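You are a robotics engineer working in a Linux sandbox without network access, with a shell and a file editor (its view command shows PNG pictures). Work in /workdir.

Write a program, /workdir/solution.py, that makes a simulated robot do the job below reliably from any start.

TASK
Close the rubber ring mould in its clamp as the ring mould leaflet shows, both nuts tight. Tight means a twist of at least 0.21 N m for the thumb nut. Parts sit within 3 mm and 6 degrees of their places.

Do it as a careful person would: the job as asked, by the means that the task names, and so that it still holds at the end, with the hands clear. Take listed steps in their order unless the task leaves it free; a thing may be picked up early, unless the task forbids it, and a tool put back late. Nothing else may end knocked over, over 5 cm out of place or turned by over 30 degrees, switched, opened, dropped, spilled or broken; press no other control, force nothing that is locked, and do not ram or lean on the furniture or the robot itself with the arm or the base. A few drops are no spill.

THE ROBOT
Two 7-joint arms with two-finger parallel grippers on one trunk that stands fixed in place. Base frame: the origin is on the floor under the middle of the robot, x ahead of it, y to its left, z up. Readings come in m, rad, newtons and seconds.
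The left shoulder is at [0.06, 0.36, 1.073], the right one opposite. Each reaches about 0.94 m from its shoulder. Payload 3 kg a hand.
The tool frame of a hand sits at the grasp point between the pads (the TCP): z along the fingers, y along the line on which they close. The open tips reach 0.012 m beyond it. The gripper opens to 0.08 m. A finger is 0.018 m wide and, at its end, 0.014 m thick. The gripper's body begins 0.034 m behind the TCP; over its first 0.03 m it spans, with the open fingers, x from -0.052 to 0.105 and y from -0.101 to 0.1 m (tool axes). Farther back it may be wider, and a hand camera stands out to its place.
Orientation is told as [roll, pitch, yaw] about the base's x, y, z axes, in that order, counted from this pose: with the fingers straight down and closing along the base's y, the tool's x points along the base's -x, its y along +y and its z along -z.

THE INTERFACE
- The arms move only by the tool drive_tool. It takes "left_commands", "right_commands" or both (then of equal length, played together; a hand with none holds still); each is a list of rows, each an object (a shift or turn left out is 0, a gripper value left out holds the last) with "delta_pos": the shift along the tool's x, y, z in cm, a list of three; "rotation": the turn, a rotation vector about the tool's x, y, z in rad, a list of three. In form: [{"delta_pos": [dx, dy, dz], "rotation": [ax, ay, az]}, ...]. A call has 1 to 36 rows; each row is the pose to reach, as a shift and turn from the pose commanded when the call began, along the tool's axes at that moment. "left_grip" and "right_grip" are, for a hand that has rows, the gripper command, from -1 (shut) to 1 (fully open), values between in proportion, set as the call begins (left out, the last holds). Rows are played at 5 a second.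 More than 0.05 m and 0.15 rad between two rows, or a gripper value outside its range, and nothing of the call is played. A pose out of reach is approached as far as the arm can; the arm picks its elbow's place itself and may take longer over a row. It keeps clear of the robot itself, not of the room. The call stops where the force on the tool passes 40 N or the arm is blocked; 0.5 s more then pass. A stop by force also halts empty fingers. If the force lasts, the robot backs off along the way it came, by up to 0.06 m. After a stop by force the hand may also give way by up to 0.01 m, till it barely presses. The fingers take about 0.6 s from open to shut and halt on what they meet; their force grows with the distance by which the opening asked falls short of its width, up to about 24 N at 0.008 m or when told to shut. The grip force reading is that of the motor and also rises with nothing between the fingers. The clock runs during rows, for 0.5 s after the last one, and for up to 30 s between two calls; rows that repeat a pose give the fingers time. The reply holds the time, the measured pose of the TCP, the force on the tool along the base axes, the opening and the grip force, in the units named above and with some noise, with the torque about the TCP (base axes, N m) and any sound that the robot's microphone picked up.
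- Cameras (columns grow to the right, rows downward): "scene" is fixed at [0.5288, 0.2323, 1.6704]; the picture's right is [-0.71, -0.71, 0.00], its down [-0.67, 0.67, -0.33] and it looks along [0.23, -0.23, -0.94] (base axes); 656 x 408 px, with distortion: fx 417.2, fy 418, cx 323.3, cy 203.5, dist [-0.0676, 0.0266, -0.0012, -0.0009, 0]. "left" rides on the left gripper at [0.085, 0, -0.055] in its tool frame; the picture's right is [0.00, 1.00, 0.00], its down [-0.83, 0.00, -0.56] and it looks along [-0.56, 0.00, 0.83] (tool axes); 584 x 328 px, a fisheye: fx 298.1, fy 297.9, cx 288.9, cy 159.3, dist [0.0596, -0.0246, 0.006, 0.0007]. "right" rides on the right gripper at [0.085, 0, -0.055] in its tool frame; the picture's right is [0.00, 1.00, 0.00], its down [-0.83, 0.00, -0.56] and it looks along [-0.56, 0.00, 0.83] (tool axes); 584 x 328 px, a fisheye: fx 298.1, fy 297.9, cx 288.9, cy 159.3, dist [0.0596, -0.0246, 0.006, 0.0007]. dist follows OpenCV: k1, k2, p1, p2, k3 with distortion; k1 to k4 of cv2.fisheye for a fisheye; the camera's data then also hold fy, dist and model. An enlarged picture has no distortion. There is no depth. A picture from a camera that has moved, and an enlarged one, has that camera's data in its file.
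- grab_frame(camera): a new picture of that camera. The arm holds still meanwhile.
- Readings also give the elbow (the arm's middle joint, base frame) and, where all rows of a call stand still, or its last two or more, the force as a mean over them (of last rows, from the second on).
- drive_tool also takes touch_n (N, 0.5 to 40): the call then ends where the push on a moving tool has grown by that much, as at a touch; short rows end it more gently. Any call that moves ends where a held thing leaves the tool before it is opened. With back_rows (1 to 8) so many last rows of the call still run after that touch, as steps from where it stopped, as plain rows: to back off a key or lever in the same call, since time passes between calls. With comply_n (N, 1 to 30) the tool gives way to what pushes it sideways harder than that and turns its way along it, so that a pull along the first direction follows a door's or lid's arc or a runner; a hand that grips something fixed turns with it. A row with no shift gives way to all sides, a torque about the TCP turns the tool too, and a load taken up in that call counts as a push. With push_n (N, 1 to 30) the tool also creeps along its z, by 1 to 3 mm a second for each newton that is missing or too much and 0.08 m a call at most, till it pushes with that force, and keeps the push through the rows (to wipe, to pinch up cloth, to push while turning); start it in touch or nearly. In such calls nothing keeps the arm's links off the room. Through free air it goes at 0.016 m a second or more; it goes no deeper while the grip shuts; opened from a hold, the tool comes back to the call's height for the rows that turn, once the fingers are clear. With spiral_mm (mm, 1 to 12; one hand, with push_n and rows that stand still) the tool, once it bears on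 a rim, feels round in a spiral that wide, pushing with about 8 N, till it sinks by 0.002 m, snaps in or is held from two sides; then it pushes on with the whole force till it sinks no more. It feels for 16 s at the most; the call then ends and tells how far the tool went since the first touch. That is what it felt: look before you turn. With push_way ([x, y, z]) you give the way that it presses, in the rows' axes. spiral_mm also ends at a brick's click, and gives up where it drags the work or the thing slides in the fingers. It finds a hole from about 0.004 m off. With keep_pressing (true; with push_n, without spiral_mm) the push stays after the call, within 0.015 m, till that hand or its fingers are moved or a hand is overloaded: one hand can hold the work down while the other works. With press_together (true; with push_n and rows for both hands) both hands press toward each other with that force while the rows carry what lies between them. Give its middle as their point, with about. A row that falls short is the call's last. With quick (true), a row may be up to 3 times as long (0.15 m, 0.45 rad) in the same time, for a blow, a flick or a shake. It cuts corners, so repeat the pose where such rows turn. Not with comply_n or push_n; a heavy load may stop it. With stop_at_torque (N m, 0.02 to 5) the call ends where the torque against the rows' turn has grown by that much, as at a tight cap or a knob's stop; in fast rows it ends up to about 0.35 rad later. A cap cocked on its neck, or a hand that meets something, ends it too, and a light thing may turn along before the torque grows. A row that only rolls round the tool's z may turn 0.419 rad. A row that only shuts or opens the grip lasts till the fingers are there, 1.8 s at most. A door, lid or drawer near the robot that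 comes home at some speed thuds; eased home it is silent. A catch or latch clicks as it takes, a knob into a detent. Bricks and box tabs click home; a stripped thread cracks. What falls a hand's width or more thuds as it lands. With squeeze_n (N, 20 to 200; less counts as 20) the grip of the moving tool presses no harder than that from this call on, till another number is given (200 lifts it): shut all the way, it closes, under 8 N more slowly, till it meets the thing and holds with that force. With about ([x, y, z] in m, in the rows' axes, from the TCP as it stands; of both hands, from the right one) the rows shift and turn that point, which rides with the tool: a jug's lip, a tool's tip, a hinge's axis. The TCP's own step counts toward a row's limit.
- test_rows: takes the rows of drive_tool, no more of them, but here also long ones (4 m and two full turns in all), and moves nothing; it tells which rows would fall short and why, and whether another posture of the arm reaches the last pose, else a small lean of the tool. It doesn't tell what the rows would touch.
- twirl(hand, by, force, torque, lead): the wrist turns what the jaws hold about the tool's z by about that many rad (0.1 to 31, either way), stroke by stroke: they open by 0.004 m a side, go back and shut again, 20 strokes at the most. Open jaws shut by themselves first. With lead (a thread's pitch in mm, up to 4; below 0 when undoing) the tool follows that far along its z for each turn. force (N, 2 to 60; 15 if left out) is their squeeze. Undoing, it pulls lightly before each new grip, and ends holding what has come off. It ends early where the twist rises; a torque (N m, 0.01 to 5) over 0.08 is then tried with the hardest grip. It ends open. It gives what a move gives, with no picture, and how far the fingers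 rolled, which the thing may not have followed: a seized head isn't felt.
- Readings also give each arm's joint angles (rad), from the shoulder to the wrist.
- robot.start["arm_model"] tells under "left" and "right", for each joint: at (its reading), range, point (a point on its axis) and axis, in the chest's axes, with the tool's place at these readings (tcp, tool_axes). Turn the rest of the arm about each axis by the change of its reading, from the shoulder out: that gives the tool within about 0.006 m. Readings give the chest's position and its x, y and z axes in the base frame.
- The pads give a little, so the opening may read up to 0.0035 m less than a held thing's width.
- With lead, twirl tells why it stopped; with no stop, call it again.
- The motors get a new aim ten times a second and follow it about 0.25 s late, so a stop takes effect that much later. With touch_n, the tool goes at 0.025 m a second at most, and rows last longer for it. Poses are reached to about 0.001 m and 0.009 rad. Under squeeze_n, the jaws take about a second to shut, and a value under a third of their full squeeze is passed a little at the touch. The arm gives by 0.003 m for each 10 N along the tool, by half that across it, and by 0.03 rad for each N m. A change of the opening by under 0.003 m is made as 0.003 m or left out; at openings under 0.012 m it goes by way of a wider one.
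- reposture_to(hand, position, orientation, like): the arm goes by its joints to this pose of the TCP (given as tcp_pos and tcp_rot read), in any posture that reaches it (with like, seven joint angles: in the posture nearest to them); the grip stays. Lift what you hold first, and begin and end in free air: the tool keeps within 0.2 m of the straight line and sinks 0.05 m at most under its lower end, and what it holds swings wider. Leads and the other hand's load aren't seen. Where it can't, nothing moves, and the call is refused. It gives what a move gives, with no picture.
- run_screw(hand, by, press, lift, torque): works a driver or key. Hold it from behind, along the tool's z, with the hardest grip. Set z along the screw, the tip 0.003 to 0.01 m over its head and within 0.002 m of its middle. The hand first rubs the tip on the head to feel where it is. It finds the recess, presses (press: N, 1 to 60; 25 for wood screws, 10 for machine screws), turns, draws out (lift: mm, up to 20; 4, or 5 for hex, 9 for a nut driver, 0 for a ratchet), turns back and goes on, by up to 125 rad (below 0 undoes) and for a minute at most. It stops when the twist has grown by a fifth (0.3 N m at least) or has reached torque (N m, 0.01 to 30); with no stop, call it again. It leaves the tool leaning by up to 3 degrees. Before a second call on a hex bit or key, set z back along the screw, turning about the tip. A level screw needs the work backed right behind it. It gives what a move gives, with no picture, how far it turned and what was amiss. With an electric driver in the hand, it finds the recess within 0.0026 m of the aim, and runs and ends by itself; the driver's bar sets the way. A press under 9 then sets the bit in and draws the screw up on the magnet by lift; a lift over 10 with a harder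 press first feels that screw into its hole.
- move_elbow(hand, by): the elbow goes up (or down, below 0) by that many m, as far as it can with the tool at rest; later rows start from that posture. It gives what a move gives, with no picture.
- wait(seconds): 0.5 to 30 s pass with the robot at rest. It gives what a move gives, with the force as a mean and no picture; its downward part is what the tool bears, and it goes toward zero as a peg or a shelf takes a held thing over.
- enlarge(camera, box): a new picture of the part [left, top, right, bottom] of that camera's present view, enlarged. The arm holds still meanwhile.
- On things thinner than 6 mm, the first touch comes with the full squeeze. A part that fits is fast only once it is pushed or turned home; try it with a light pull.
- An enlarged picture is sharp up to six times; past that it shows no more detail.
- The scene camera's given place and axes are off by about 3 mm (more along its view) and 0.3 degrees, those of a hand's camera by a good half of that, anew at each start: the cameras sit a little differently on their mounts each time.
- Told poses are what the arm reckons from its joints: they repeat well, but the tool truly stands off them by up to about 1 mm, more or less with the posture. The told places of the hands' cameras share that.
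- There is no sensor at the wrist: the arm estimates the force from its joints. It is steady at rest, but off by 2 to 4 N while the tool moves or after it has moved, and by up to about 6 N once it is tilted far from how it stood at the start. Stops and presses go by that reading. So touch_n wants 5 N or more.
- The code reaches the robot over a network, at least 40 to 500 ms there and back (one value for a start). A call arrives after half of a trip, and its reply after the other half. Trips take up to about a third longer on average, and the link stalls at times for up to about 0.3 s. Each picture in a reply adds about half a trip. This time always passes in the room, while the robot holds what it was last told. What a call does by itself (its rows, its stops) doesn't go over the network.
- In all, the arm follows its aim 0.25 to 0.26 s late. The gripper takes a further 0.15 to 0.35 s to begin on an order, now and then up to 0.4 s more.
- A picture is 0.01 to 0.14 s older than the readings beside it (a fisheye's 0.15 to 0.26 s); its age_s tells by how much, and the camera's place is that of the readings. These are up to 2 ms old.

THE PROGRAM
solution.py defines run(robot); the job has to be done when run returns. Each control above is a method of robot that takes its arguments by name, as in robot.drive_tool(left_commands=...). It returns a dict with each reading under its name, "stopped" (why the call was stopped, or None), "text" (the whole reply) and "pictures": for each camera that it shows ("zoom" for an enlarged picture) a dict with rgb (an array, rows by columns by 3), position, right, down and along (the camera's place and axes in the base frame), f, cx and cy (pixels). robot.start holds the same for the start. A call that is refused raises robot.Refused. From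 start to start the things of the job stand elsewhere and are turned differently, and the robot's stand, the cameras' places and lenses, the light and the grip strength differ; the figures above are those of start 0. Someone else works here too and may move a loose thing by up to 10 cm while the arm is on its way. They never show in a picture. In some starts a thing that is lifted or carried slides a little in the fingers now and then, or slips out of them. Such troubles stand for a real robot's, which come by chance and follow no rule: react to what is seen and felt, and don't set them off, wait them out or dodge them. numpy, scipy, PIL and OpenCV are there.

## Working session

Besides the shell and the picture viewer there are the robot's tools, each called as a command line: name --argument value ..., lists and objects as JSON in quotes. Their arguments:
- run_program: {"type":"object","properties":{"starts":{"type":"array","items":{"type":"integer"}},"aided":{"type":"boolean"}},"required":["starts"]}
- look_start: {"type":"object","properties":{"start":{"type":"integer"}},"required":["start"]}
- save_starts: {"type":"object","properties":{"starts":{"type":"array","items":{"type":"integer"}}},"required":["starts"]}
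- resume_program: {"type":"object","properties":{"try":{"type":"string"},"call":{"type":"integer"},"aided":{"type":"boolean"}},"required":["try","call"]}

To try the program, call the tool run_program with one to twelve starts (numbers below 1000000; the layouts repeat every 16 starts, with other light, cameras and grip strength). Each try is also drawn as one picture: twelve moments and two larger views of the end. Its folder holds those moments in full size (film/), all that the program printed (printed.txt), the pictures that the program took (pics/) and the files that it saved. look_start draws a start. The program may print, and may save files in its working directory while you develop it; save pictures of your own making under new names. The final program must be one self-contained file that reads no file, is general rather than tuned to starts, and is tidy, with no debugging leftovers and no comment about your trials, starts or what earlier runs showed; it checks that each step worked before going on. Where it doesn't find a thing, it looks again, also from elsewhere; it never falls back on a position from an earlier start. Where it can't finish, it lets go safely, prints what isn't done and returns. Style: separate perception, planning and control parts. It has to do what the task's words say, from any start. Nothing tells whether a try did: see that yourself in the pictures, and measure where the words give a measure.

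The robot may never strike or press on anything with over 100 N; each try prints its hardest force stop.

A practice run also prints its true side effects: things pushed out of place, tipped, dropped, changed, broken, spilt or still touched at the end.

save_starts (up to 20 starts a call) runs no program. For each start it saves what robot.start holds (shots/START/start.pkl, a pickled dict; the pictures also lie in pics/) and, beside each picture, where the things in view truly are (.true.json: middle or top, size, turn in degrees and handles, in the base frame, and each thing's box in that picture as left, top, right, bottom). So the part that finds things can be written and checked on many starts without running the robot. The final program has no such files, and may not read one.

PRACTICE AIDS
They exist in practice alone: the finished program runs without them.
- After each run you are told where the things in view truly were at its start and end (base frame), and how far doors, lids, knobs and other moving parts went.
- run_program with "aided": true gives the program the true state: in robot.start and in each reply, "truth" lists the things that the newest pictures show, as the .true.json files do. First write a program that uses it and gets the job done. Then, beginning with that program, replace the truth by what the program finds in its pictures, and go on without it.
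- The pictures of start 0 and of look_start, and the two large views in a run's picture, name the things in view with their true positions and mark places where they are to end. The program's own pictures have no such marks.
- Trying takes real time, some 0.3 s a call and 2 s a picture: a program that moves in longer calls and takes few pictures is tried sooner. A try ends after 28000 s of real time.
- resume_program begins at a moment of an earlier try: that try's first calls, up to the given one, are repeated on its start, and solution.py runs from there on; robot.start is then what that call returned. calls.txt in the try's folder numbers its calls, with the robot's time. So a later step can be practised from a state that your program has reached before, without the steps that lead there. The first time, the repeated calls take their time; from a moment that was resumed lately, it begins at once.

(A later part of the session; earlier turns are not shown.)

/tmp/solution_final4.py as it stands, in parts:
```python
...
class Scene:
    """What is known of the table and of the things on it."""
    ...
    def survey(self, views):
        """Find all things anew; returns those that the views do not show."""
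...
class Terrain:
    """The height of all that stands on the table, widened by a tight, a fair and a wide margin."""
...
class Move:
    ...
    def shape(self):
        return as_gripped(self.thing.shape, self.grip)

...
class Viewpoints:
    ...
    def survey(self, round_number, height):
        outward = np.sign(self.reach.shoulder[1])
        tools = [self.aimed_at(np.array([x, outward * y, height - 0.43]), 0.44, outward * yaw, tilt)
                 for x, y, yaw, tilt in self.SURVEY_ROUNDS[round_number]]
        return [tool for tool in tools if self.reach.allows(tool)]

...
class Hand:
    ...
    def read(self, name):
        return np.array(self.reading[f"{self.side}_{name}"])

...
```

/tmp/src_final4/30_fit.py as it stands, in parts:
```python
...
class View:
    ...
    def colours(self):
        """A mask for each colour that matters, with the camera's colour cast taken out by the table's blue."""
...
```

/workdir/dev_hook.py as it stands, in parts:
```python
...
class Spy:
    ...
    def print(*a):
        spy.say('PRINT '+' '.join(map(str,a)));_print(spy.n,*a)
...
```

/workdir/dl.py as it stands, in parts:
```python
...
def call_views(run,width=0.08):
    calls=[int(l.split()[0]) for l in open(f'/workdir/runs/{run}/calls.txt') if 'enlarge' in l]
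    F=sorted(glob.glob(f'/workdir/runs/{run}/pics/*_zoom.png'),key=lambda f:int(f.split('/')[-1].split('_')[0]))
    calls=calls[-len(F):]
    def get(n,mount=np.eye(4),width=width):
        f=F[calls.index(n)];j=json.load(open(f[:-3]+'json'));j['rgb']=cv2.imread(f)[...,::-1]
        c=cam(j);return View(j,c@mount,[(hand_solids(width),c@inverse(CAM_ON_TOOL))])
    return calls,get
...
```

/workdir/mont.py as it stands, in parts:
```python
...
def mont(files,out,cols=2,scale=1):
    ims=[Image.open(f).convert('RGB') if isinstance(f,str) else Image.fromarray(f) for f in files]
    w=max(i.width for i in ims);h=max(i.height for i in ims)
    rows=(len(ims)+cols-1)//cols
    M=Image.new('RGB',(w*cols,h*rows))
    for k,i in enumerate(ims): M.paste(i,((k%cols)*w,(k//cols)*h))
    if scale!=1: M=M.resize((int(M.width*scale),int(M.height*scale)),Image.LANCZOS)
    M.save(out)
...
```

run_program --starts '[192,193,194,195,196,197,198,199]'

```text
start 192: the program ran to its end; ended at 1201 s after 379 calls; force stops 2, the hardest at 40 N; side effects: none; picture: runs/085_start192/film.png
truly, at the start (base frame, m): mould clamp middle [0.764, 0.002, 0.776], turned -3.0 degrees; yellow mould half middle [0.642, 0.108, 0.748], turned 103.0 degrees; pink mould half middle [0.736, 0.148, 0.748], turned -25.0 degrees; pressure plate middle [0.606, -0.03, 0.744], turned -93.0 degrees; slim brass core middle [0.758, 0.222, 0.751], turned -47.0 degrees; stout brass core middle [0.607, 0.304, 0.751], turned -114.0 degrees; brass sprue bush middle [0.835, -0.176, 0.757], turned 112.0 degrees; thumb nut middle [0.83, -0.106, 0.747], turned -139.0 degrees; thumb nut middle [0.584, -0.17, 0.747], turned -52.0 degrees; black case middle [0.68, 0.31, 0.749], turned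 -94.0 degrees; orange case middle [0.77, 0.305, 0.749], turned -82.0 degrees; white card box right front ear middle [0.633, 0.392, 0.741], turned to -0.0 degrees (shut 90.0, open 0.0); white card box right side middle [0.718, 0.392, 0.741], turned to 0.0 degrees (shut 90.0, open 0.0); bush block middle [0.82, 0.14, 0.75], turned -90.0 degrees; white card box right back ear middle [0.801, 0.392, 0.741], turned to 0.0 degrees (shut 90.0, open 0.0); white card box front wall middle [0.635, 0.5, 0.741], turned to -0.0 degrees (shut 90.0, open 0.0)
truly, at the end (base frame, m): mould clamp middle [0.72, -0.057, 0.776], turned -4.0 degrees; yellow mould half middle [0.72, -0.058, 0.76], turned -4.0 degrees; pink mould half middle [0.721, -0.058, 0.776], turned -5.0 degrees; pressure plate middle [0.72, -0.057, 0.788], turned 176.0 degrees; slim brass core middle [0.703, -0.056, 0.771], turned -51.0 degrees; stout brass core middle [0.736, -0.059, 0.771], turned -116.0 degrees; brass sprue bush middle [0.72, -0.074, 0.789], turned 103.0 degrees; thumb nut middle [0.775, -0.061, 0.799], turned 105.0 degrees; thumb nut middle [0.664, -0.053, 0.799], turned -146.0 degrees; white card box inner wall middle [0.586, 0.5, 0.741], turned to 0.0 degrees (shut 90.0, open 0.0); white card box wall top middle [0.61, 0.5, 0.741], turned to -0.0 degrees (shut 90.0, open 0.0); white card box front wall middle [0.635, 0.5, 0.741], turned to -0.0 degrees (shut 90.0, open 0.0); white card box left front ear middle [0.633, 0.608, 0.741], turned to -0.0 degrees (shut 90.0, open 0.0); white card box right front ear middle [0.633, 0.392, 0.741], turned to -0.0 degrees (shut 90.0, open 0.0)
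truly, parts that move: white card box right front ear turns from 90 (shut) to 0 (open) degrees: -0 at the start, -0 to -0 on the way, -0 at the end; white card box right side turns from 90 (shut) to 0 (open) degrees: 0 at the start, 0 to 0 on the way, 0 at the end; white card box right back ear turns from 90 (shut) to 0 (open) degrees: 0 at the start, 0 to 0 on the way, 0 at the end; white card box front wall turns from 90 (shut) to 0 (open) degrees: -0 at the start, -0 to -0 on the way, -0 at the end; white card box inner wall turns from 90 (shut) to 0 (open) degrees: 0 at the start, 0 to 0 on the way, 0 at the end; white card box wall top turns from 90 (shut) to 0 (open) degrees: -0 at the start, -0 to -0 on the way, -0 at the end; white card box left front ear turns from 90 (shut) to 0 (open) degrees: -0 at the start, -0 to -0 on the way, -0 at the end; white card box right lid wing turns from 90 (shut) to 0 (open) degrees: 0 at the start, 0 to 0 on the way, 0 at the end
The mould is closed and both nuts are tight.

start 193: the program ran to its end; ended at 1211 s after 371 calls; force stops 0; side effects: none; picture: runs/085_start193/film.png
truly, at the start (base frame, m): mould clamp middle [0.663, 0.028, 0.776], turned 5.0 degrees; yellow mould half middle [0.503, 0.28, 0.748], turned 40.0 degrees; pink mould half middle [0.424, -0.088, 0.748], turned 105.0 degrees; pressure plate middle [0.469, 0.056, 0.744], turned -95.0 degrees; slim brass core middle [0.504, -0.087, 0.751], turned -56.0 degrees; stout brass core middle [0.625, 0.294, 0.751], turned 83.0 degrees; brass sprue bush middle [0.638, -0.107, 0.757], turned 61.0 degrees; thumb nut middle [0.513, 0.183, 0.747], turned -101.0 degrees; thumb nut middle [0.566, -0.069, 0.747], turned -145.0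 degrees; bush block middle [0.67, 0.19, 0.75], turned -90.0 degrees; ring mould leaflet middle [0.906, 0.15, 0.873], turned -97.0 degrees; orange case middle [0.62, 0.355, 0.749], turned -82.0 degrees; black case middle [0.53, 0.36, 0.749], turned -94.0 degrees; white card box right back ear middle [0.651, 0.442, 0.741], turned to 0.0 degrees (shut 90.0, open 0.0); white card box right side middle [0.568, 0.442, 0.741], turned to 0.0 degrees (shut 90.0, open 0.0); white card box right lid wing middle [0.732, 0.452, 0.741], turned to 0.0 degrees (shut 90.0, open 0.0)
truly, at the end (base frame, m): mould clamp middle [0.644, 0.028, 0.776], turned 1.0 degrees; yellow mould half middle [0.645, 0.028, 0.76], turned 1.0 degrees; pink mould half middle [0.644, 0.028, 0.776], turned 1.0 degrees; pressure plate middle [0.644, 0.029, 0.788], turned -179.0 degrees; slim brass core middle [0.628, 0.027, 0.771], turned -55.0 degrees; stout brass core middle [0.661, 0.028, 0.771], turned 81.0 degrees; brass sprue bush middle [0.645, 0.011, 0.789], turned 73.0 degrees; thumb nut middle [0.7, 0.029, 0.799], turned 174.0 degrees; thumb nut middle [0.588, 0.027, 0.799], turned 157.0 degrees; white card box inner wall middle [0.436, 0.55, 0.741], turned to 0.0 degrees (shut 90.0, open 0.0); white card box wall top middle [0.46, 0.55, 0.741], turned to -0.0 degrees (shut 90.0, open 0.0); white card box front wall middle [0.485, 0.55, 0.741], turned to -0.0 degrees (shut 90.0, open 0.0); white card box right front ear middle [0.483, 0.442, 0.741], turned to -0.0 degrees (shut 90.0, open 0.0); white card box left front ear middle [0.483, 0.658, 0.741], turned to -0.0 degrees (shut 90.0, open 0.0); black case middle [0.53, 0.36, 0.749], turned -94.0 degrees; white card box middle [0.568,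 0.55, 0.741], turned -90.0 degrees
truly, parts that move: white card box right back ear turns from 90 (shut) to 0 (open) degrees: 0 at the start, 0 to 0 on the way, 0 at the end; white card box right side turns from 90 (shut) to 0 (open) degrees: 0 at the start, 0 to 0 on the way, 0 at the end; white card box right lid wing turns from 90 (shut) to 0 (open) degrees: 0 at the start, 0 to 0 on the way, 0 at the end; white card box inner wall turns from 90 (shut) to 0 (open) degrees: 0 at the start, 0 to 0 on the way, 0 at the end; white card box wall top turns from 90 (shut) to 0 (open) degrees: -0 at the start, -0 to -0 on the way, -0 at the end; white card box front wall turns from 90 (shut) to 0 (open) degrees: -0 at the start, -0 to -0 on the way, -0 at the end; white card box right front ear turns from 90 (shut) to 0 (open) degrees: -0 at the start, -0 to -0 on the way, -0 at the end; white card box left front ear turns from 90 (shut) to 0 (open) degrees: -0 at the start, -0 to -0 on the way, -0 at the end
Set back: the thumb nut has not stayed in its place.
The mould is closed and both nuts are tight.

start 194: the program ran to its end; ended at 1106 s after 422 calls; force stops 0; side effects: none; picture: runs/085_start194/film.png
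truly, at the start (base frame, m): mould clamp middle [0.579, 0.035, 0.776], turned 106.0 degrees; yellow mould half middle [0.528, 0.251, 0.748], turned -147.0 degrees; pink mould half middle [0.561, -0.114, 0.748], turned 122.0 degrees; pressure plate middle [0.429, 0.04, 0.744], turned -86.0 degrees; slim brass core middle [0.694, 0.099, 0.751], turned -44.0 degrees; stout brass core middle [0.678, -0.107, 0.751], turned -40.0 degrees; brass sprue bush middle [0.689, 0.057, 0.757], turned -16.0 degrees; thumb nut middle [0.472, -0.084, 0.747], turned 164.0 degrees; thumb nut middle [0.445, 0.262, 0.747], turned -129.0 degrees; orange case middle [0.62, 0.355, 0.749], turned -82.0 degrees; black case middle [0.53, 0.36, 0.749], turned -94.0 degrees; white card box right side middle [0.568, 0.442, 0.741], turned to 0.0 degrees (shut 90.0, open 0.0); white card box right back ear middle [0.651, 0.442, 0.741], turned to 0.0 degrees (shut 90.0, open 0.0); bush block middle [0.67, 0.19, 0.75], turned -90.0 degrees; white card box right front ear middle [0.483, 0.442, 0.741], turned to -0.0 degrees (shut 90.0, open 0.0); white card box right lid wing middle [0.732, 0.452, 0.741], turned to 0.0 degrees (shut 90.0, open 0.0)
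truly, at the end (base frame, m): mould clamp middle [0.579, 0.035, 0.776], turned 106.0 degrees; yellow mould half middle [0.528, 0.251, 0.748], turned -147.0 degrees; pink mould half middle [0.561, -0.114, 0.748], turned 122.0 degrees; pressure plate middle [0.429, 0.04, 0.744], turned -86.0 degrees; slim brass core middle [0.694, 0.099, 0.751], turned -44.0 degrees; stout brass core middle [0.678, -0.107, 0.751], turned -40.0 degrees; brass sprue bush middle [0.689, 0.057, 0.757], turned -16.0 degrees; thumb nut middle [0.472, -0.084, 0.747], turned 164.0 degrees; thumb nut middle [0.445, 0.262, 0.747], turned -129.0 degrees; white card box inner wall middle [0.436, 0.55, 0.741], turned to 0.0 degrees (shut 90.0, open 0.0); white card box wall top middle [0.46, 0.55, 0.741], turned to -0.0 degrees (shut 90.0, open 0.0); white card box front wall middle [0.485, 0.55, 0.741], turned to -0.0 degrees (shut 90.0, open 0.0); white card box right front ear middle [0.483, 0.442, 0.741], turned to -0.0 degrees (shut 90.0, open 0.0); white card box left front ear middle [0.483, 0.658, 0.741], turned to -0.0 degrees (shut 90.0, open 0.0); black case middle [0.53, 0.36, 0.749], turned -94.0 degrees; white card box middle [0.568, 0.55, 0.741], turned -90.0 degrees
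truly, parts that move: white card box right side turns from 90 (shut) to 0 (open) degrees: 0 at the start, 0 to 0 on the way, 0 at the end; white card box right back ear turns from 90 (shut) to 0 (open) degrees: 0 at the start, 0 to 0 on the way, 0 at the end; white card box right front ear turns from 90 (shut) to 0 (open) degrees: -0 at the start, -0 to -0 on the way, -0 at the end; white card box right lid wing turns from 90 (shut) to 0 (open) degrees: 0 at the start, 0 to 0 on the way, 0 at the end; white card box inner wall turns from 90 (shut) to 0 (open) degrees: 0 at the start, 0 to 0 on the way, 0 at the end; white card box wall top turns from 90 (shut) to 0 (open) degrees: -0 at the start, -0 to -0 on the way, -0 at the end; white card box front wall turns from 90 (shut) to 0 (open) degrees: -0 at the start, -0 to -0 on the way, -0 at the end; white card box left front ear turns from 90 (shut) to 0 (open) degrees: -0 at the start, -0 to -0 on the way, -0 at the end
Set back: there is no spot at which the clamp's nuts can be turned.
Set back: there is no spot at which the clamp's nuts can be turned.
Set back: there is no spot at which the clamp's nuts can be turned.
Set back: there is no spot at which the clamp's nuts can be turned.
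Set back: there is no spot at which the clamp's nuts can be turned.
Set back: there is no spot at which the clamp's nuts can be turned.
Set back: there is no spot at which the clamp's nuts can be turned.
Set back: there is no spot at which the clamp's nuts can be turned.
Set back: there is no spot at which the clamp's nuts can be turned.
Set back: there is no spot at which the clamp's nuts can be turned.
Set back: there is no spot at which the clamp's nuts can be turned.
Set back: there is no spot at which the clamp's nuts can be turned.
Set back: there is no spot at which the clamp's nuts can be turned.
Set back: there is no spot at which the clamp's nuts can be turned.
Set back: there is no spot at which the clamp's nuts can be turned.
Set back: there is no spot at which the clamp's nuts can be turned.
Not done: the yellow mould half is not in its place; the stout core is not in its place; the slim core is not in its place; the pink mould half is not in its place; the pressure plate is not in its place; the thumb nut is not in its place; the thumb nut is not in its place; the sprue bush is not in its place; the nuts are not tight.

start 195: the program ran to its end; ended at 1193 s after 420 calls; force stops 1, the hardest at 40 N; side effects: none; picture: runs/085_start195/film.png
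truly, at the start (base frame, m): mould clamp middle [0.559, -0.043, 0.776], turned 38.0 degrees; yellow mould half middle [0.479, 0.184, 0.748], turned -167.0 degrees; pink mould half middle [0.632, -0.213, 0.748], turned 62.0 degrees; pressure plate middle [0.608, 0.179, 0.744], turned 179.0 degrees; slim brass core middle [0.396, -0.037, 0.751], turned -170.0 degrees; stout brass core middle [0.689, -0.122, 0.751], turned 23.0 degrees; brass sprue bush middle [0.703, -0.001, 0.757], turned 166.0 degrees; thumb nut middle [0.564, 0.09, 0.747], turned 109.0 degrees; thumb nut middle [0.519, -0.217, 0.747], turned 164.0 degrees; bush block middle [0.67, 0.09, 0.75], turned -90.0 degrees; black case middle [0.53, 0.26, 0.749], turned -94.0 degrees; orange case middle [0.62, 0.255, 0.749], turned -82.0 degrees; white card box right front ear middle [0.483, 0.342, 0.741], turned to -0.0 degrees (shut 90.0, open 0.0); white card box right side middle [0.568, 0.342, 0.741], turned to 0.0 degrees (shut 90.0, open 0.0); white card box right back ear middle [0.651, 0.342, 0.741], turned to 0.0 degrees (shut 90.0, open 0.0)
truly, at the end (base frame, m): mould clamp middle [0.556, -0.04, 0.776], turned 36.0 degrees; yellow mould half middle [0.556, -0.04, 0.76], turned 37.0 degrees; pink mould half middle [0.556, -0.04, 0.776], turned 38.0 degrees; pressure plate middle [0.556, -0.04, 0.788], turned 36.0 degrees; slim brass core middle [0.542, -0.05, 0.771], turned -177.0 degrees; stout brass core middle [0.568, -0.03, 0.771], turned 18.0 degrees; brass sprue bush middle [0.567, -0.053, 0.789], turned 158.0 degrees; thumb nut middle [0.511, -0.073, 0.799], turned 19.0 degrees; thumb nut middle [0.601, -0.006, 0.799], turned 51.0 degrees; white card box inner wall middle [0.436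, 0.45, 0.741], turned to 0.0 degrees (shut 90.0, open 0.0); white card box wall top middle [0.46, 0.45, 0.741], turned to -0.0 degrees (shut 90.0, open 0.0); white card box front wall middle [0.485, 0.45, 0.741], turned to -0.0 degrees (shut 90.0, open 0.0); white card box left front ear middle [0.483, 0.558, 0.741], turned to -0.0 degrees (shut 90.0, open 0.0); white card box right front ear middle [0.483, 0.342, 0.741], turned to -0.0 degrees (shut 90.0, open 0.0); red case middle [0.53, 0.64, 0.749], turned -85.0 degrees; white card box middle [0.568, 0.45, 0.741], turned -90.0 degrees
truly, parts that move: white card box right front ear turns from 90 (shut) to 0 (open) degrees: -0 at the start, -0 to -0 on the way, -0 at the end; white card box right side turns from 90 (shut) to 0 (open) degrees: 0 at the start, 0 to 0 on the way, 0 at the end; white card box right back ear turns from 90 (shut) to 0 (open) degrees: 0 at the start, 0 to 0 on the way, 0 at the end; white card box inner wall turns from 90 (shut) to 0 (open) degrees: 0 at the start, 0 to 0 on the way, 0 at the end; white card box wall top turns from 90 (shut) to 0 (open) degrees: -0 at the start, -0 to -0 on the way, -0 at the end; white card box front wall turns from 90 (shut) to 0 (open) degrees: -0 at the start, -0 to -0 on the way, -0 at the end; white card box left front ear turns from 90 (shut) to 0 (open) degrees: -0 at the start, -0 to -0 on the way, -0 at the end; white card box right lid wing turns from 90 (shut) to 0 (open) degrees: 0 at the start, 0 to 0 on the way, 0 at the end
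Set back: the pink mould half does not go home.
The mould is closed and both nuts are tight.

start 196: the program ran to its end; ended at 1356 s after 414 calls; force stops 0; side effects: none; picture: runs/085_start196/film.png
truly, at the start (base frame, m): mould clamp middle [0.729, 0.117, 0.776], turned 162.0 degrees; yellow mould half middle [0.507, 0.245, 0.748], turned -46.0 degrees; pink mould half middle [0.7, -0.009, 0.748], turned 68.0 degrees; pressure plate middle [0.554, 0.004, 0.744], turned -71.0 degrees; slim brass core middle [0.779, 0.254, 0.751], turned -33.0 degrees; stout brass core middle [0.817, 0.241, 0.751], turned 173.0 degrees; brass sprue bush middle [0.527, 0.129, 0.757], turned -31.0 degrees; thumb nut middle [0.469, -0.045, 0.747], turned -11.0 degrees; thumb nut middle [0.508, -0.106, 0.747], turned 20.0 degrees; black case middle [0.58, 0.41, 0.749], turned -94.0 degrees; orange case middle [0.67, 0.405, 0.749], turned -82.0 degrees; bush block middle [0.72, 0.24, 0.75], turned -90.0 degrees; white card box right front ear middle [0.533, 0.492, 0.741], turned to -0.0 degrees (shut 90.0, open 0.0); white card box right side middle [0.618, 0.492, 0.741], turned to 0.0 degrees (shut 90.0, open 0.0); white card box right back ear middle [0.701, 0.492, 0.741], turned to 0.0 degrees (shut 90.0, open 0.0); white card box right lid wing middle [0.782, 0.502, 0.741], turned to 0.0 degrees (shut 90.0, open 0.0)
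truly, at the end (base frame, m): mould clamp middle [0.722, 0.118, 0.776], turned 159.0 degrees; yellow mould half middle [0.723, 0.117, 0.76], turned 159.0 degrees; pink mould half middle [0.723, 0.118, 0.776], turned 159.0 degrees; pressure plate middle [0.723, 0.117, 0.788], turned -21.0 degrees; slim brass core middle [0.739, 0.112, 0.771], turned -38.0 degrees; stout brass core middle [0.709, 0.123, 0.771], turned -32.0 degrees; brass sprue bush middle [0.73, 0.133, 0.789], turned -36.0 degrees; thumb nut middle [0.775, 0.098, 0.799], turned -89.0 degrees; thumb nut middle [0.67, 0.137, 0.799], turned -41.0 degrees; white card box inner wall middle [0.486, 0.6, 0.741], turned to 0.0 degrees (shut 90.0, open 0.0); white card box right front ear middle [0.533, 0.492, 0.741], turned to -0.0 degrees (shut 90.0, open 0.0); white card box wall top middle [0.51, 0.6, 0.741], turned to -0.0 degrees (shut 90.0, open 0.0); white card box front wall middle [0.535, 0.6, 0.741], turned to -0.0 degrees (shut 90.0, open 0.0); black case middle [0.58, 0.41, 0.749], turned -94.0 degrees; white card box right side middle [0.618, 0.492, 0.741], turned to 0.0 degrees (shut 90.0, open 0.0); white card box left front ear middle [0.533, 0.708, 0.741], turned to -0.0 degrees (shut 90.0, open 0.0)
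truly, parts that move: white card box right front ear turns from 90 (shut) to 0 (open) degrees: -0 at the start, -0 to -0 on the way, -0 at the end; white card box right side turns from 90 (shut) to 0 (open) degrees: 0 at the start, 0 to 0 on the way, 0 at the end; white card box right back ear turns from 90 (shut) to 0 (open) degrees: 0 at the start, 0 to 0 on the way, 0 at the end; white card box right lid wing turns from 90 (shut) to 0 (open) degrees: 0 at the start, 0 to 0 on the way, 0 at the end; white card box inner wall turns from 90 (shut) to 0 (open) degrees: 0 at the start, 0 to 0 on the way, 0 at the end; white card box wall top turns from 90 (shut) to 0 (open) degrees: -0 at the start, -0 to -0 on the way, -0 at the end; white card box front wall turns from 90 (shut) to 0 (open) degrees: -0 at the start, -0 to -0 on the way, -0 at the end; white card box left front ear turns from 90 (shut) to 0 (open) degrees: -0 at the start, -0 to -0 on the way, -0 at the end
Set back: the part slipped out of the fingers.
Set back: the part slipped out of the fingers.
The mould is closed and both nuts are tight.

start 197: the program ran to its end; ended at 1147 s after 350 calls; force stops 0; side effects: none; picture: runs/085_start197/film.png
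truly, at the start (base frame, m): mould clamp middle [0.743, -0.032, 0.776], turned 165.0 degrees; yellow mould half middle [0.675, 0.309, 0.748], turned -71.0 degrees; pink mould half middle [0.706, 0.101, 0.748], turned 86.0 degrees; pressure plate middle [0.568, 0.151, 0.744], turned -78.0 degrees; slim brass core middle [0.747, 0.318, 0.751], turned -178.0 degrees; stout brass core middle [0.902, 0.154, 0.751], turned 166.0 degrees; brass sprue bush middle [0.642, 0.185, 0.757], turned -60.0 degrees; thumb nut middle [0.75, 0.214, 0.747], turned 41.0 degrees; thumb nut middle [0.6, -0.105, 0.747], turned 52.0 degrees; black case middle [0.68, 0.41, 0.749], turned -94.0 degrees; orange case middle [0.77, 0.405, 0.749], turned -82.0 degrees; bush block middle [0.82, 0.24, 0.75], turned -90.0 degrees; white card box right front ear middle [0.633, 0.492, 0.741], turned to -0.0 degrees (shut 90.0, open 0.0); white card box right side middle [0.718, 0.492, 0.741], turned to 0.0 degrees (shut 90.0, open 0.0); white card box right back ear middle [0.801, 0.492, 0.741], turned to 0.0 degrees (shut 90.0, open 0.0); white card box wall top middle [0.61, 0.6, 0.741], turned to -0.0 degrees (shut 90.0, open 0.0)
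truly, at the end (base frame, m): mould clamp middle [0.683, -0.039, 0.776], turned 164.0 degrees; yellow mould half middle [0.683, -0.04, 0.76], turned 164.0 degrees; pink mould half middle [0.683, -0.039, 0.776], turned 164.0 degrees; pressure plate middle [0.683, -0.039, 0.788], turned -16.0 degrees; slim brass core middle [0.699, -0.044, 0.771], turned -170.0 degrees; stout brass core middle [0.668, -0.035, 0.771], turned 31.0 degrees; brass sprue bush middle [0.688, -0.023, 0.789], turned -61.0 degrees; thumb nut middle [0.629, -0.024, 0.799], turned -82.0 degrees; thumb nut middle [0.737, -0.054, 0.799], turned -43.0 degrees; white card box inner wall middle [0.586, 0.6, 0.741], turned to 0.0 degrees (shut 90.0, open 0.0); white card box wall top middle [0.61, 0.6, 0.741], turned to -0.0 degrees (shut 90.0, open 0.0); white card box right front ear middle [0.633, 0.492, 0.741], turned to -0.0 degrees (shut 90.0, open 0.0); white card box front wall middle [0.635, 0.6, 0.741], turned to -0.0 degrees (shut 90.0, open 0.0)
truly, parts that move: white card box right front ear turns from 90 (shut) to 0 (open) degrees: -0 at the start, -0 to -0 on the way, -0 at the end; white card box right side turns from 90 (shut) to 0 (open) degrees: 0 at the start, 0 to 0 on the way, 0 at the end; white card box right back ear turns from 90 (shut) to 0 (open) degrees: 0 at the start, 0 to 0 on the way, 0 at the end; white card box wall top turns from 90 (shut) to 0 (open) degrees: -0 at the start, -0 to -0 on the way, -0 at the end; white card box inner wall turns from 90 (shut) to 0 (open) degrees: 0 at the start, 0 to 0 on the way, 0 at the end; white card box front wall turns from 90 (shut) to 0 (open) degrees: -0 at the start, -0 to -0 on the way, -0 at the end; white card box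 right lid wing turns from 90 (shut) to 0 (open) degrees: 0 at the start, 0 to 0 on the way, 0 at the end
The mould is closed and both nuts are tight.

start 198: the program ran to its end; ended at 1100 s after 340 calls; force stops 0; side effects: none; picture: runs/085_start198/film.png
truly, at the start (base frame, m): mould clamp middle [0.759, -0.02, 0.776], turned -164.0 degrees; yellow mould half middle [0.795, -0.171, 0.748], turned -78.0 degrees; pink mould half middle [0.602, -0.073, 0.748], turned 81.0 degrees; pressure plate middle [0.513, -0.064, 0.744], turned 102.0 degrees; slim brass core middle [0.578, 0.089, 0.751], turned 96.0 degrees; stout brass core middle [0.642, 0.057, 0.751], turned 145.0 degrees; brass sprue bush middle [0.87, 0.13, 0.757], turned -90.0 degrees; thumb nut middle [0.711, -0.238, 0.747], turned -47.0 degrees; thumb nut middle [0.545, -0.212, 0.747], turned -30.0 degrees; black case middle [0.63, 0.26, 0.749], turned -94.0 degrees; white card box right front ear middle [0.583, 0.342, 0.741], turned to -0.0 degrees (shut 90.0, open 0.0); orange case middle [0.72, 0.255, 0.749], turned -82.0 degrees; white card box right side middle [0.668, 0.342, 0.741], turned to 0.0 degrees (shut 90.0, open 0.0); bush block middle [0.77, 0.09, 0.75], turned -90.0 degrees; white card box inner wall middle [0.536, 0.45, 0.741], turned to 0.0 degrees (shut 90.0, open 0.0); white card box wall top middle [0.56, 0.45, 0.741], turned to -0.0 degrees (shut 90.0, open 0.0)
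truly, at the end (base frame, m): mould clamp middle [0.728, -0.07, 0.776], turned 168.0 degrees; yellow mould half middle [0.729, -0.069, 0.76], turned 168.0 degrees; pink mould half middle [0.728, -0.069, 0.776], turned 168.0 degrees; pressure plate middle [0.729, -0.069, 0.788], turned -12.0 degrees; slim brass core middle [0.745, -0.073, 0.771], turned 98.0 degrees; stout brass core middle [0.713, -0.066, 0.771], turned 149.0 degrees; brass sprue bush middle [0.732, -0.052, 0.789], turned -87.0 degrees; thumb nut middle [0.673, -0.058, 0.799], turned -163.0 degrees; thumb nut middle [0.783, -0.082, 0.799], turned -141.0 degrees; white card box inner wall middle [0.536, 0.45, 0.741], turned to 0.0 degrees (shut 90.0, open 0.0); white card box wall top middle [0.56, 0.45, 0.741], turned to -0.0 degrees (shut 90.0, open 0.0); white card box front wall middle [0.585, 0.45, 0.741], turned to -0.0 degrees (shut 90.0, open 0.0); white card box left front ear middle [0.583, 0.558, 0.741], turned to -0.0 degrees (shut 90.0, open 0.0); white card box right front ear middle [0.583, 0.342, 0.741], turned to -0.0 degrees (shut 90.0, open 0.0); red case middle [0.63, 0.64, 0.749], turned -85.0 degrees; white card box middle [0.668, 0.45, 0.741], turned -90.0 degrees
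truly, parts that move: white card box right front ear turns from 90 (shut) to 0 (open) degrees: -0 at the start, -0 to -0 on the way, -0 at the end; white card box right side turns from 90 (shut) to 0 (open) degrees: 0 at the start, 0 to 0 on the way, 0 at the end; white card box inner wall turns from 90 (shut) to 0 (open) degrees: 0 at the start, 0 to 0 on the way, 0 at the end; white card box wall top turns from 90 (shut) to 0 (open) degrees: -0 at the start, -0 to -0 on the way, -0 at the end; white card box left front ear turns from 90 (shut) to 0 (open) degrees: -0 at the start, -0 to -0 on the way, -0 at the end; white card box front wall turns from 90 (shut) to 0 (open) degrees: -0 at the start, -0 to -0 on the way, -0 at the end; white card box right back ear turns from 90 (shut) to 0 (open) degrees: 0 at the start, 0 to 0 on the way, 0 at the end; white card box right lid wing turns from 90 (shut) to 0 (open) degrees: 0 at the start, 0 to 0 on the way, 0 at the end
The mould is closed and both nuts are tight.

start 199: the program ran to its end; ended at 1167 s after 356 calls; force stops 0; side effects: none; picture: runs/085_start199/film.png
truly, at the start (base frame, m): mould clamp middle [0.688, 0.02, 0.776], turned -165.0 degrees; yellow mould half middle [0.543, -0.004, 0.748], turned 15.0 degrees; pink mould half middle [0.62, -0.116, 0.748], turned -41.0 degrees; pressure plate middle [0.475, 0.147, 0.744], turned -81.0 degrees; slim brass core middle [0.458, 0.262, 0.751], turned -91.0 degrees; stout brass core middle [0.543, -0.119, 0.751], turned 146.0 degrees; brass sprue bush middle [0.71, 0.204, 0.757], turned 140.0 degrees; thumb nut middle [0.471, -0.136, 0.747], turned -5.0 degrees; thumb nut middle [0.745, -0.182, 0.747], turned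 157.0 degrees; black case middle [0.53, 0.31, 0.749], turned -94.0 degrees; orange case middle [0.62, 0.305, 0.749], turned -82.0 degrees; white card box right side middle [0.568, 0.392, 0.741], turned to 0.0 degrees (shut 90.0, open 0.0); white card box right front ear middle [0.483, 0.392, 0.741], turned to -0.0 degrees (shut 90.0, open 0.0); white card box right back ear middle [0.651, 0.392, 0.741], turned to 0.0 degrees (shut 90.0, open 0.0); white card box middle [0.568, 0.5, 0.741], turned -90.0 degrees; white card box right lid wing middle [0.732, 0.402, 0.741], turned to 0.0 degrees (shut 90.0, open 0.0)
truly, at the end (base frame, m): mould clamp middle [0.671, 0.038, 0.776], turned -167.0 degrees; yellow mould half middle [0.672, 0.038, 0.76], turned -166.0 degrees; pink mould half middle [0.671, 0.038, 0.776], turned -166.0 degrees; pressure plate middle [0.671, 0.038, 0.788], turned -166.0 degrees; slim brass core middle [0.688, 0.042, 0.771], turned -91.0 degrees; stout brass core middle [0.656, 0.034, 0.771], turned 143.0 degrees; brass sprue bush middle [0.667, 0.054, 0.789], turned 138.0 degrees; thumb nut middle [0.617, 0.025, 0.799], turned -91.0 degrees; thumb nut middle [0.726, 0.051, 0.799], turned 78.0 degrees; white card box inner wall middle [0.436, 0.5, 0.741], turned to 0.0 degrees (shut 90.0, open 0.0); white card box wall top middle [0.46, 0.5, 0.741], turned to -0.0 degrees (shut 90.0, open 0.0); white card box front wall middle [0.485, 0.5, 0.741], turned to -0.0 degrees (shut 90.0, open 0.0); white card box right front ear middle [0.483, 0.392, 0.741], turned to -0.0 degrees (shut 90.0, open 0.0); white card box left front ear middle [0.483, 0.608, 0.741], turned to -0.0 degrees (shut 90.0, open 0.0); white card box middle [0.568, 0.5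, 0.741], turned -90.0 degrees; white card box right side middle [0.568, 0.392, 0.741], turned to 0.0 degrees (shut 90.0, open 0.0)
truly, parts that move: white card box right side turns from 90 (shut) to 0 (open) degrees: 0 at the start, 0 to 0 on the way, 0 at the end; white card box right front ear turns from 90 (shut) to 0 (open) degrees: -0 at the start, -0 to -0 on the way, -0 at the end; white card box right back ear turns from 90 (shut) to 0 (open) degrees: 0 at the start, 0 to 0 on the way, 0 at the end; white card box right lid wing turns from 90 (shut) to 0 (open) degrees: 0 at the start, 0 to 0 on the way, 0 at the end; white card box inner wall turns from 90 (shut) to 0 (open) degrees: 0 at the start, 0 to 0 on the way, 0 at the end; white card box wall top turns from 90 (shut) to 0 (open) degrees: -0 at the start, -0 to -0 on the way, -0 at the end; white card box front wall turns from 90 (shut) to 0 (open) degrees: -0 at the start, -0 to -0 on the way, -0 at the end; white card box left front ear turns from 90 (shut) to 0 (open) degrees: -0 at the start, -0 to -0 on the way, -0 at the end
The mould is closed and both nuts are tight.
```

```bash
cd /workdir; head -45 runs/085_start194/calls.txt | awk '{printf "%s:%s ", $1, $4}'; cat > /tmp/t5.py <<'E'
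exec(open('/workdir/dl.py').read())
import sys
calls,g=call_views(sys.argv[1]);print(calls[:30])
V=[g(c) for c in calls[:4]]
sc=Scene();print([t.name for t in sc.survey(V)],sc.table)
ims=[v.rgb for v in V]+[np.dstack([v.colours['table']*255]*3).astype(np.uint8) for v in V]
h=np.dstack([np.clip(sc.clutter*2000,0,255),sc.bare*90,Terrain(sc).heights.clip(0,.07)*3600]).astype(np.uint8)
ims=[cv2.resize(i,(480,int(480*i.shape[0]/i.shape[1]))) for i in ims]
ims.append(cv2.resize(h,(ims[0].shape[0]*h.shape[1]//h.shape[0],ims[0].shape[0])))
mont(ims,'v/a.png',4,1)
for v in V:
    hsv=cv2.cvtColor(v.image/255,cv2.COLOR_RGB2HSV);m=v.colours['table'];print(np.median(v.image[m],0),np.percentile(hsv[m],[2,50,98],0).T.round(2).tolist())
E
python /tmp/t5.py 085_start194; sed -n 1,60p src/30_fit.py
```

```text
1:drive_tool 2:drive_tool 3:enlarge 4:drive_tool 5:enlarge 6:drive_tool 7:drive_tool 8:enlarge 9:drive_tool 10:enlarge 11:drive_tool 12:drive_tool 13:enlarge 14:drive_tool 15:enlarge 16:drive_tool 17:enlarge 18:drive_tool 19:drive_tool 20:enlarge 21:drive_tool 22:enlarge 23:drive_tool 24:enlarge 25:drive_tool 26:drive_tool 27:drive_tool 28:drive_tool 29:enlarge 30:drive_tool 31:enlarge 32:drive_tool 33:enlarge 34:drive_tool 35:enlarge 36:drive_tool 37:enlarge 38:drive_tool 39:drive_tool 40:enlarge 41:drive_tool 42:enlarge 43:drive_tool 44:enlarge 45:drive_tool [3, 5, 8, 10, 13, 15, 17, 20, 22, 24, 29, 31, 33, 35, 37, 40, 42, 44, 46, 48, 52, 54, 57, 59, 62, 64, 66, 69, 71, 73]
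['clamp'] 0.737793035168563
[63.25 75.09 88.45] [[207.92, 212.19, 217.32], [0.23, 0.28, 0.33], [0.23, 0.35, 0.41]]
[63.15 74.58 87.33] [[207.57, 211.86, 217.06], [0.22, 0.27, 0.33], [0.25, 0.34, 0.39]]
[ 65.55  85.81 107.4 ] [[209.2, 211.21, 213.66], [0.26, 0.38, 0.43], [0.27, 0.42, 0.5]]
[ 65.02  83.39 103.58] [[209.2, 211.3, 214.04], [0.26, 0.38, 0.42], [0.25, 0.41, 0.47]]
# ======================================================================================
# Perception
# ======================================================================================

class Grid:
    """A map of the table from above: rows run along x, columns along y."""

    CELL, LOW, SHAPE = 2 * MM, np.array([0.2, -0.7]), (520, 700)

    @classmethod
    def cells(cls, points):
        cells = np.clip(np.rint((points[..., :2] - cls.LOW) / cls.CELL), 0, np.subtract(cls.SHAPE, 1)).astype(int)
        return cells[..., 0], cells[..., 1]

    @classmethod
    def place(cls, cell):
        return cls.LOW + np.asarray(cell) * cls.CELL

    @classmethod
    def paint(cls, image, points, value):
        """Fill the convex hull of the points."""
        corners = np.rint(16 * (points[:, :2] - cls.LOW)[:, ::-1] / cls.CELL).astype(np.int32)
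        return cv2.fillConvexPoly(image, cv2.convexHull(corners), value, shift=4)

    @classmethod
    def depth_inside(cls, mask):
        return cv2.distanceTransform(mask.astype(np.uint8), cv2.DIST_L2, 5) * cls.CELL


class View:
    """An undistorted picture, the camera's pose, and the things that may stand in its way."""

    TABLE_TINT, GLARE = np.array([0.72, 1.0, 1.28]), 0.93

    def __init__(self, picture, camera, blockers=()):
        self.rgb = np.asarray(picture["rgb"], np.uint8)
        self.image = cv2.GaussianBlur(self.rgb.astype(np.float32), (0, 0), 0.8)
        self.focal = np.array([picture["f"], picture.get("fy", picture["f"])])
        self.centre = np.array([picture["cx"], picture["cy"]])
        self.camera, self.blockers = camera, list(blockers)

    @classmethod
    def imagined(cls, camera, blockers):
        """A blank view of about the field of a hand's camera, to tell what it would show."""
        return cls({"rgb": np.zeros((60, 110, 3)), "f": 50.0, "cx": 55.0, "cy": 30.0}, camera, blockers)

    @property
    def eye(self):
        return self.camera[:3, 3]

    def local(self, points):
        return (points - self.eye) @ self.camera[:3, :3]

    def project(self, points):
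        local = self.local(points)
        return self.centre + self.focal * local[..., :2] / np.maximum(local[..., 2:], 1e-3)

    def on_level(self, pixels, z):
        """Where the rays through the pixels meet a level plane."""
        slopes = (np.asarray(pixels) - self.centre) / self.focal
```

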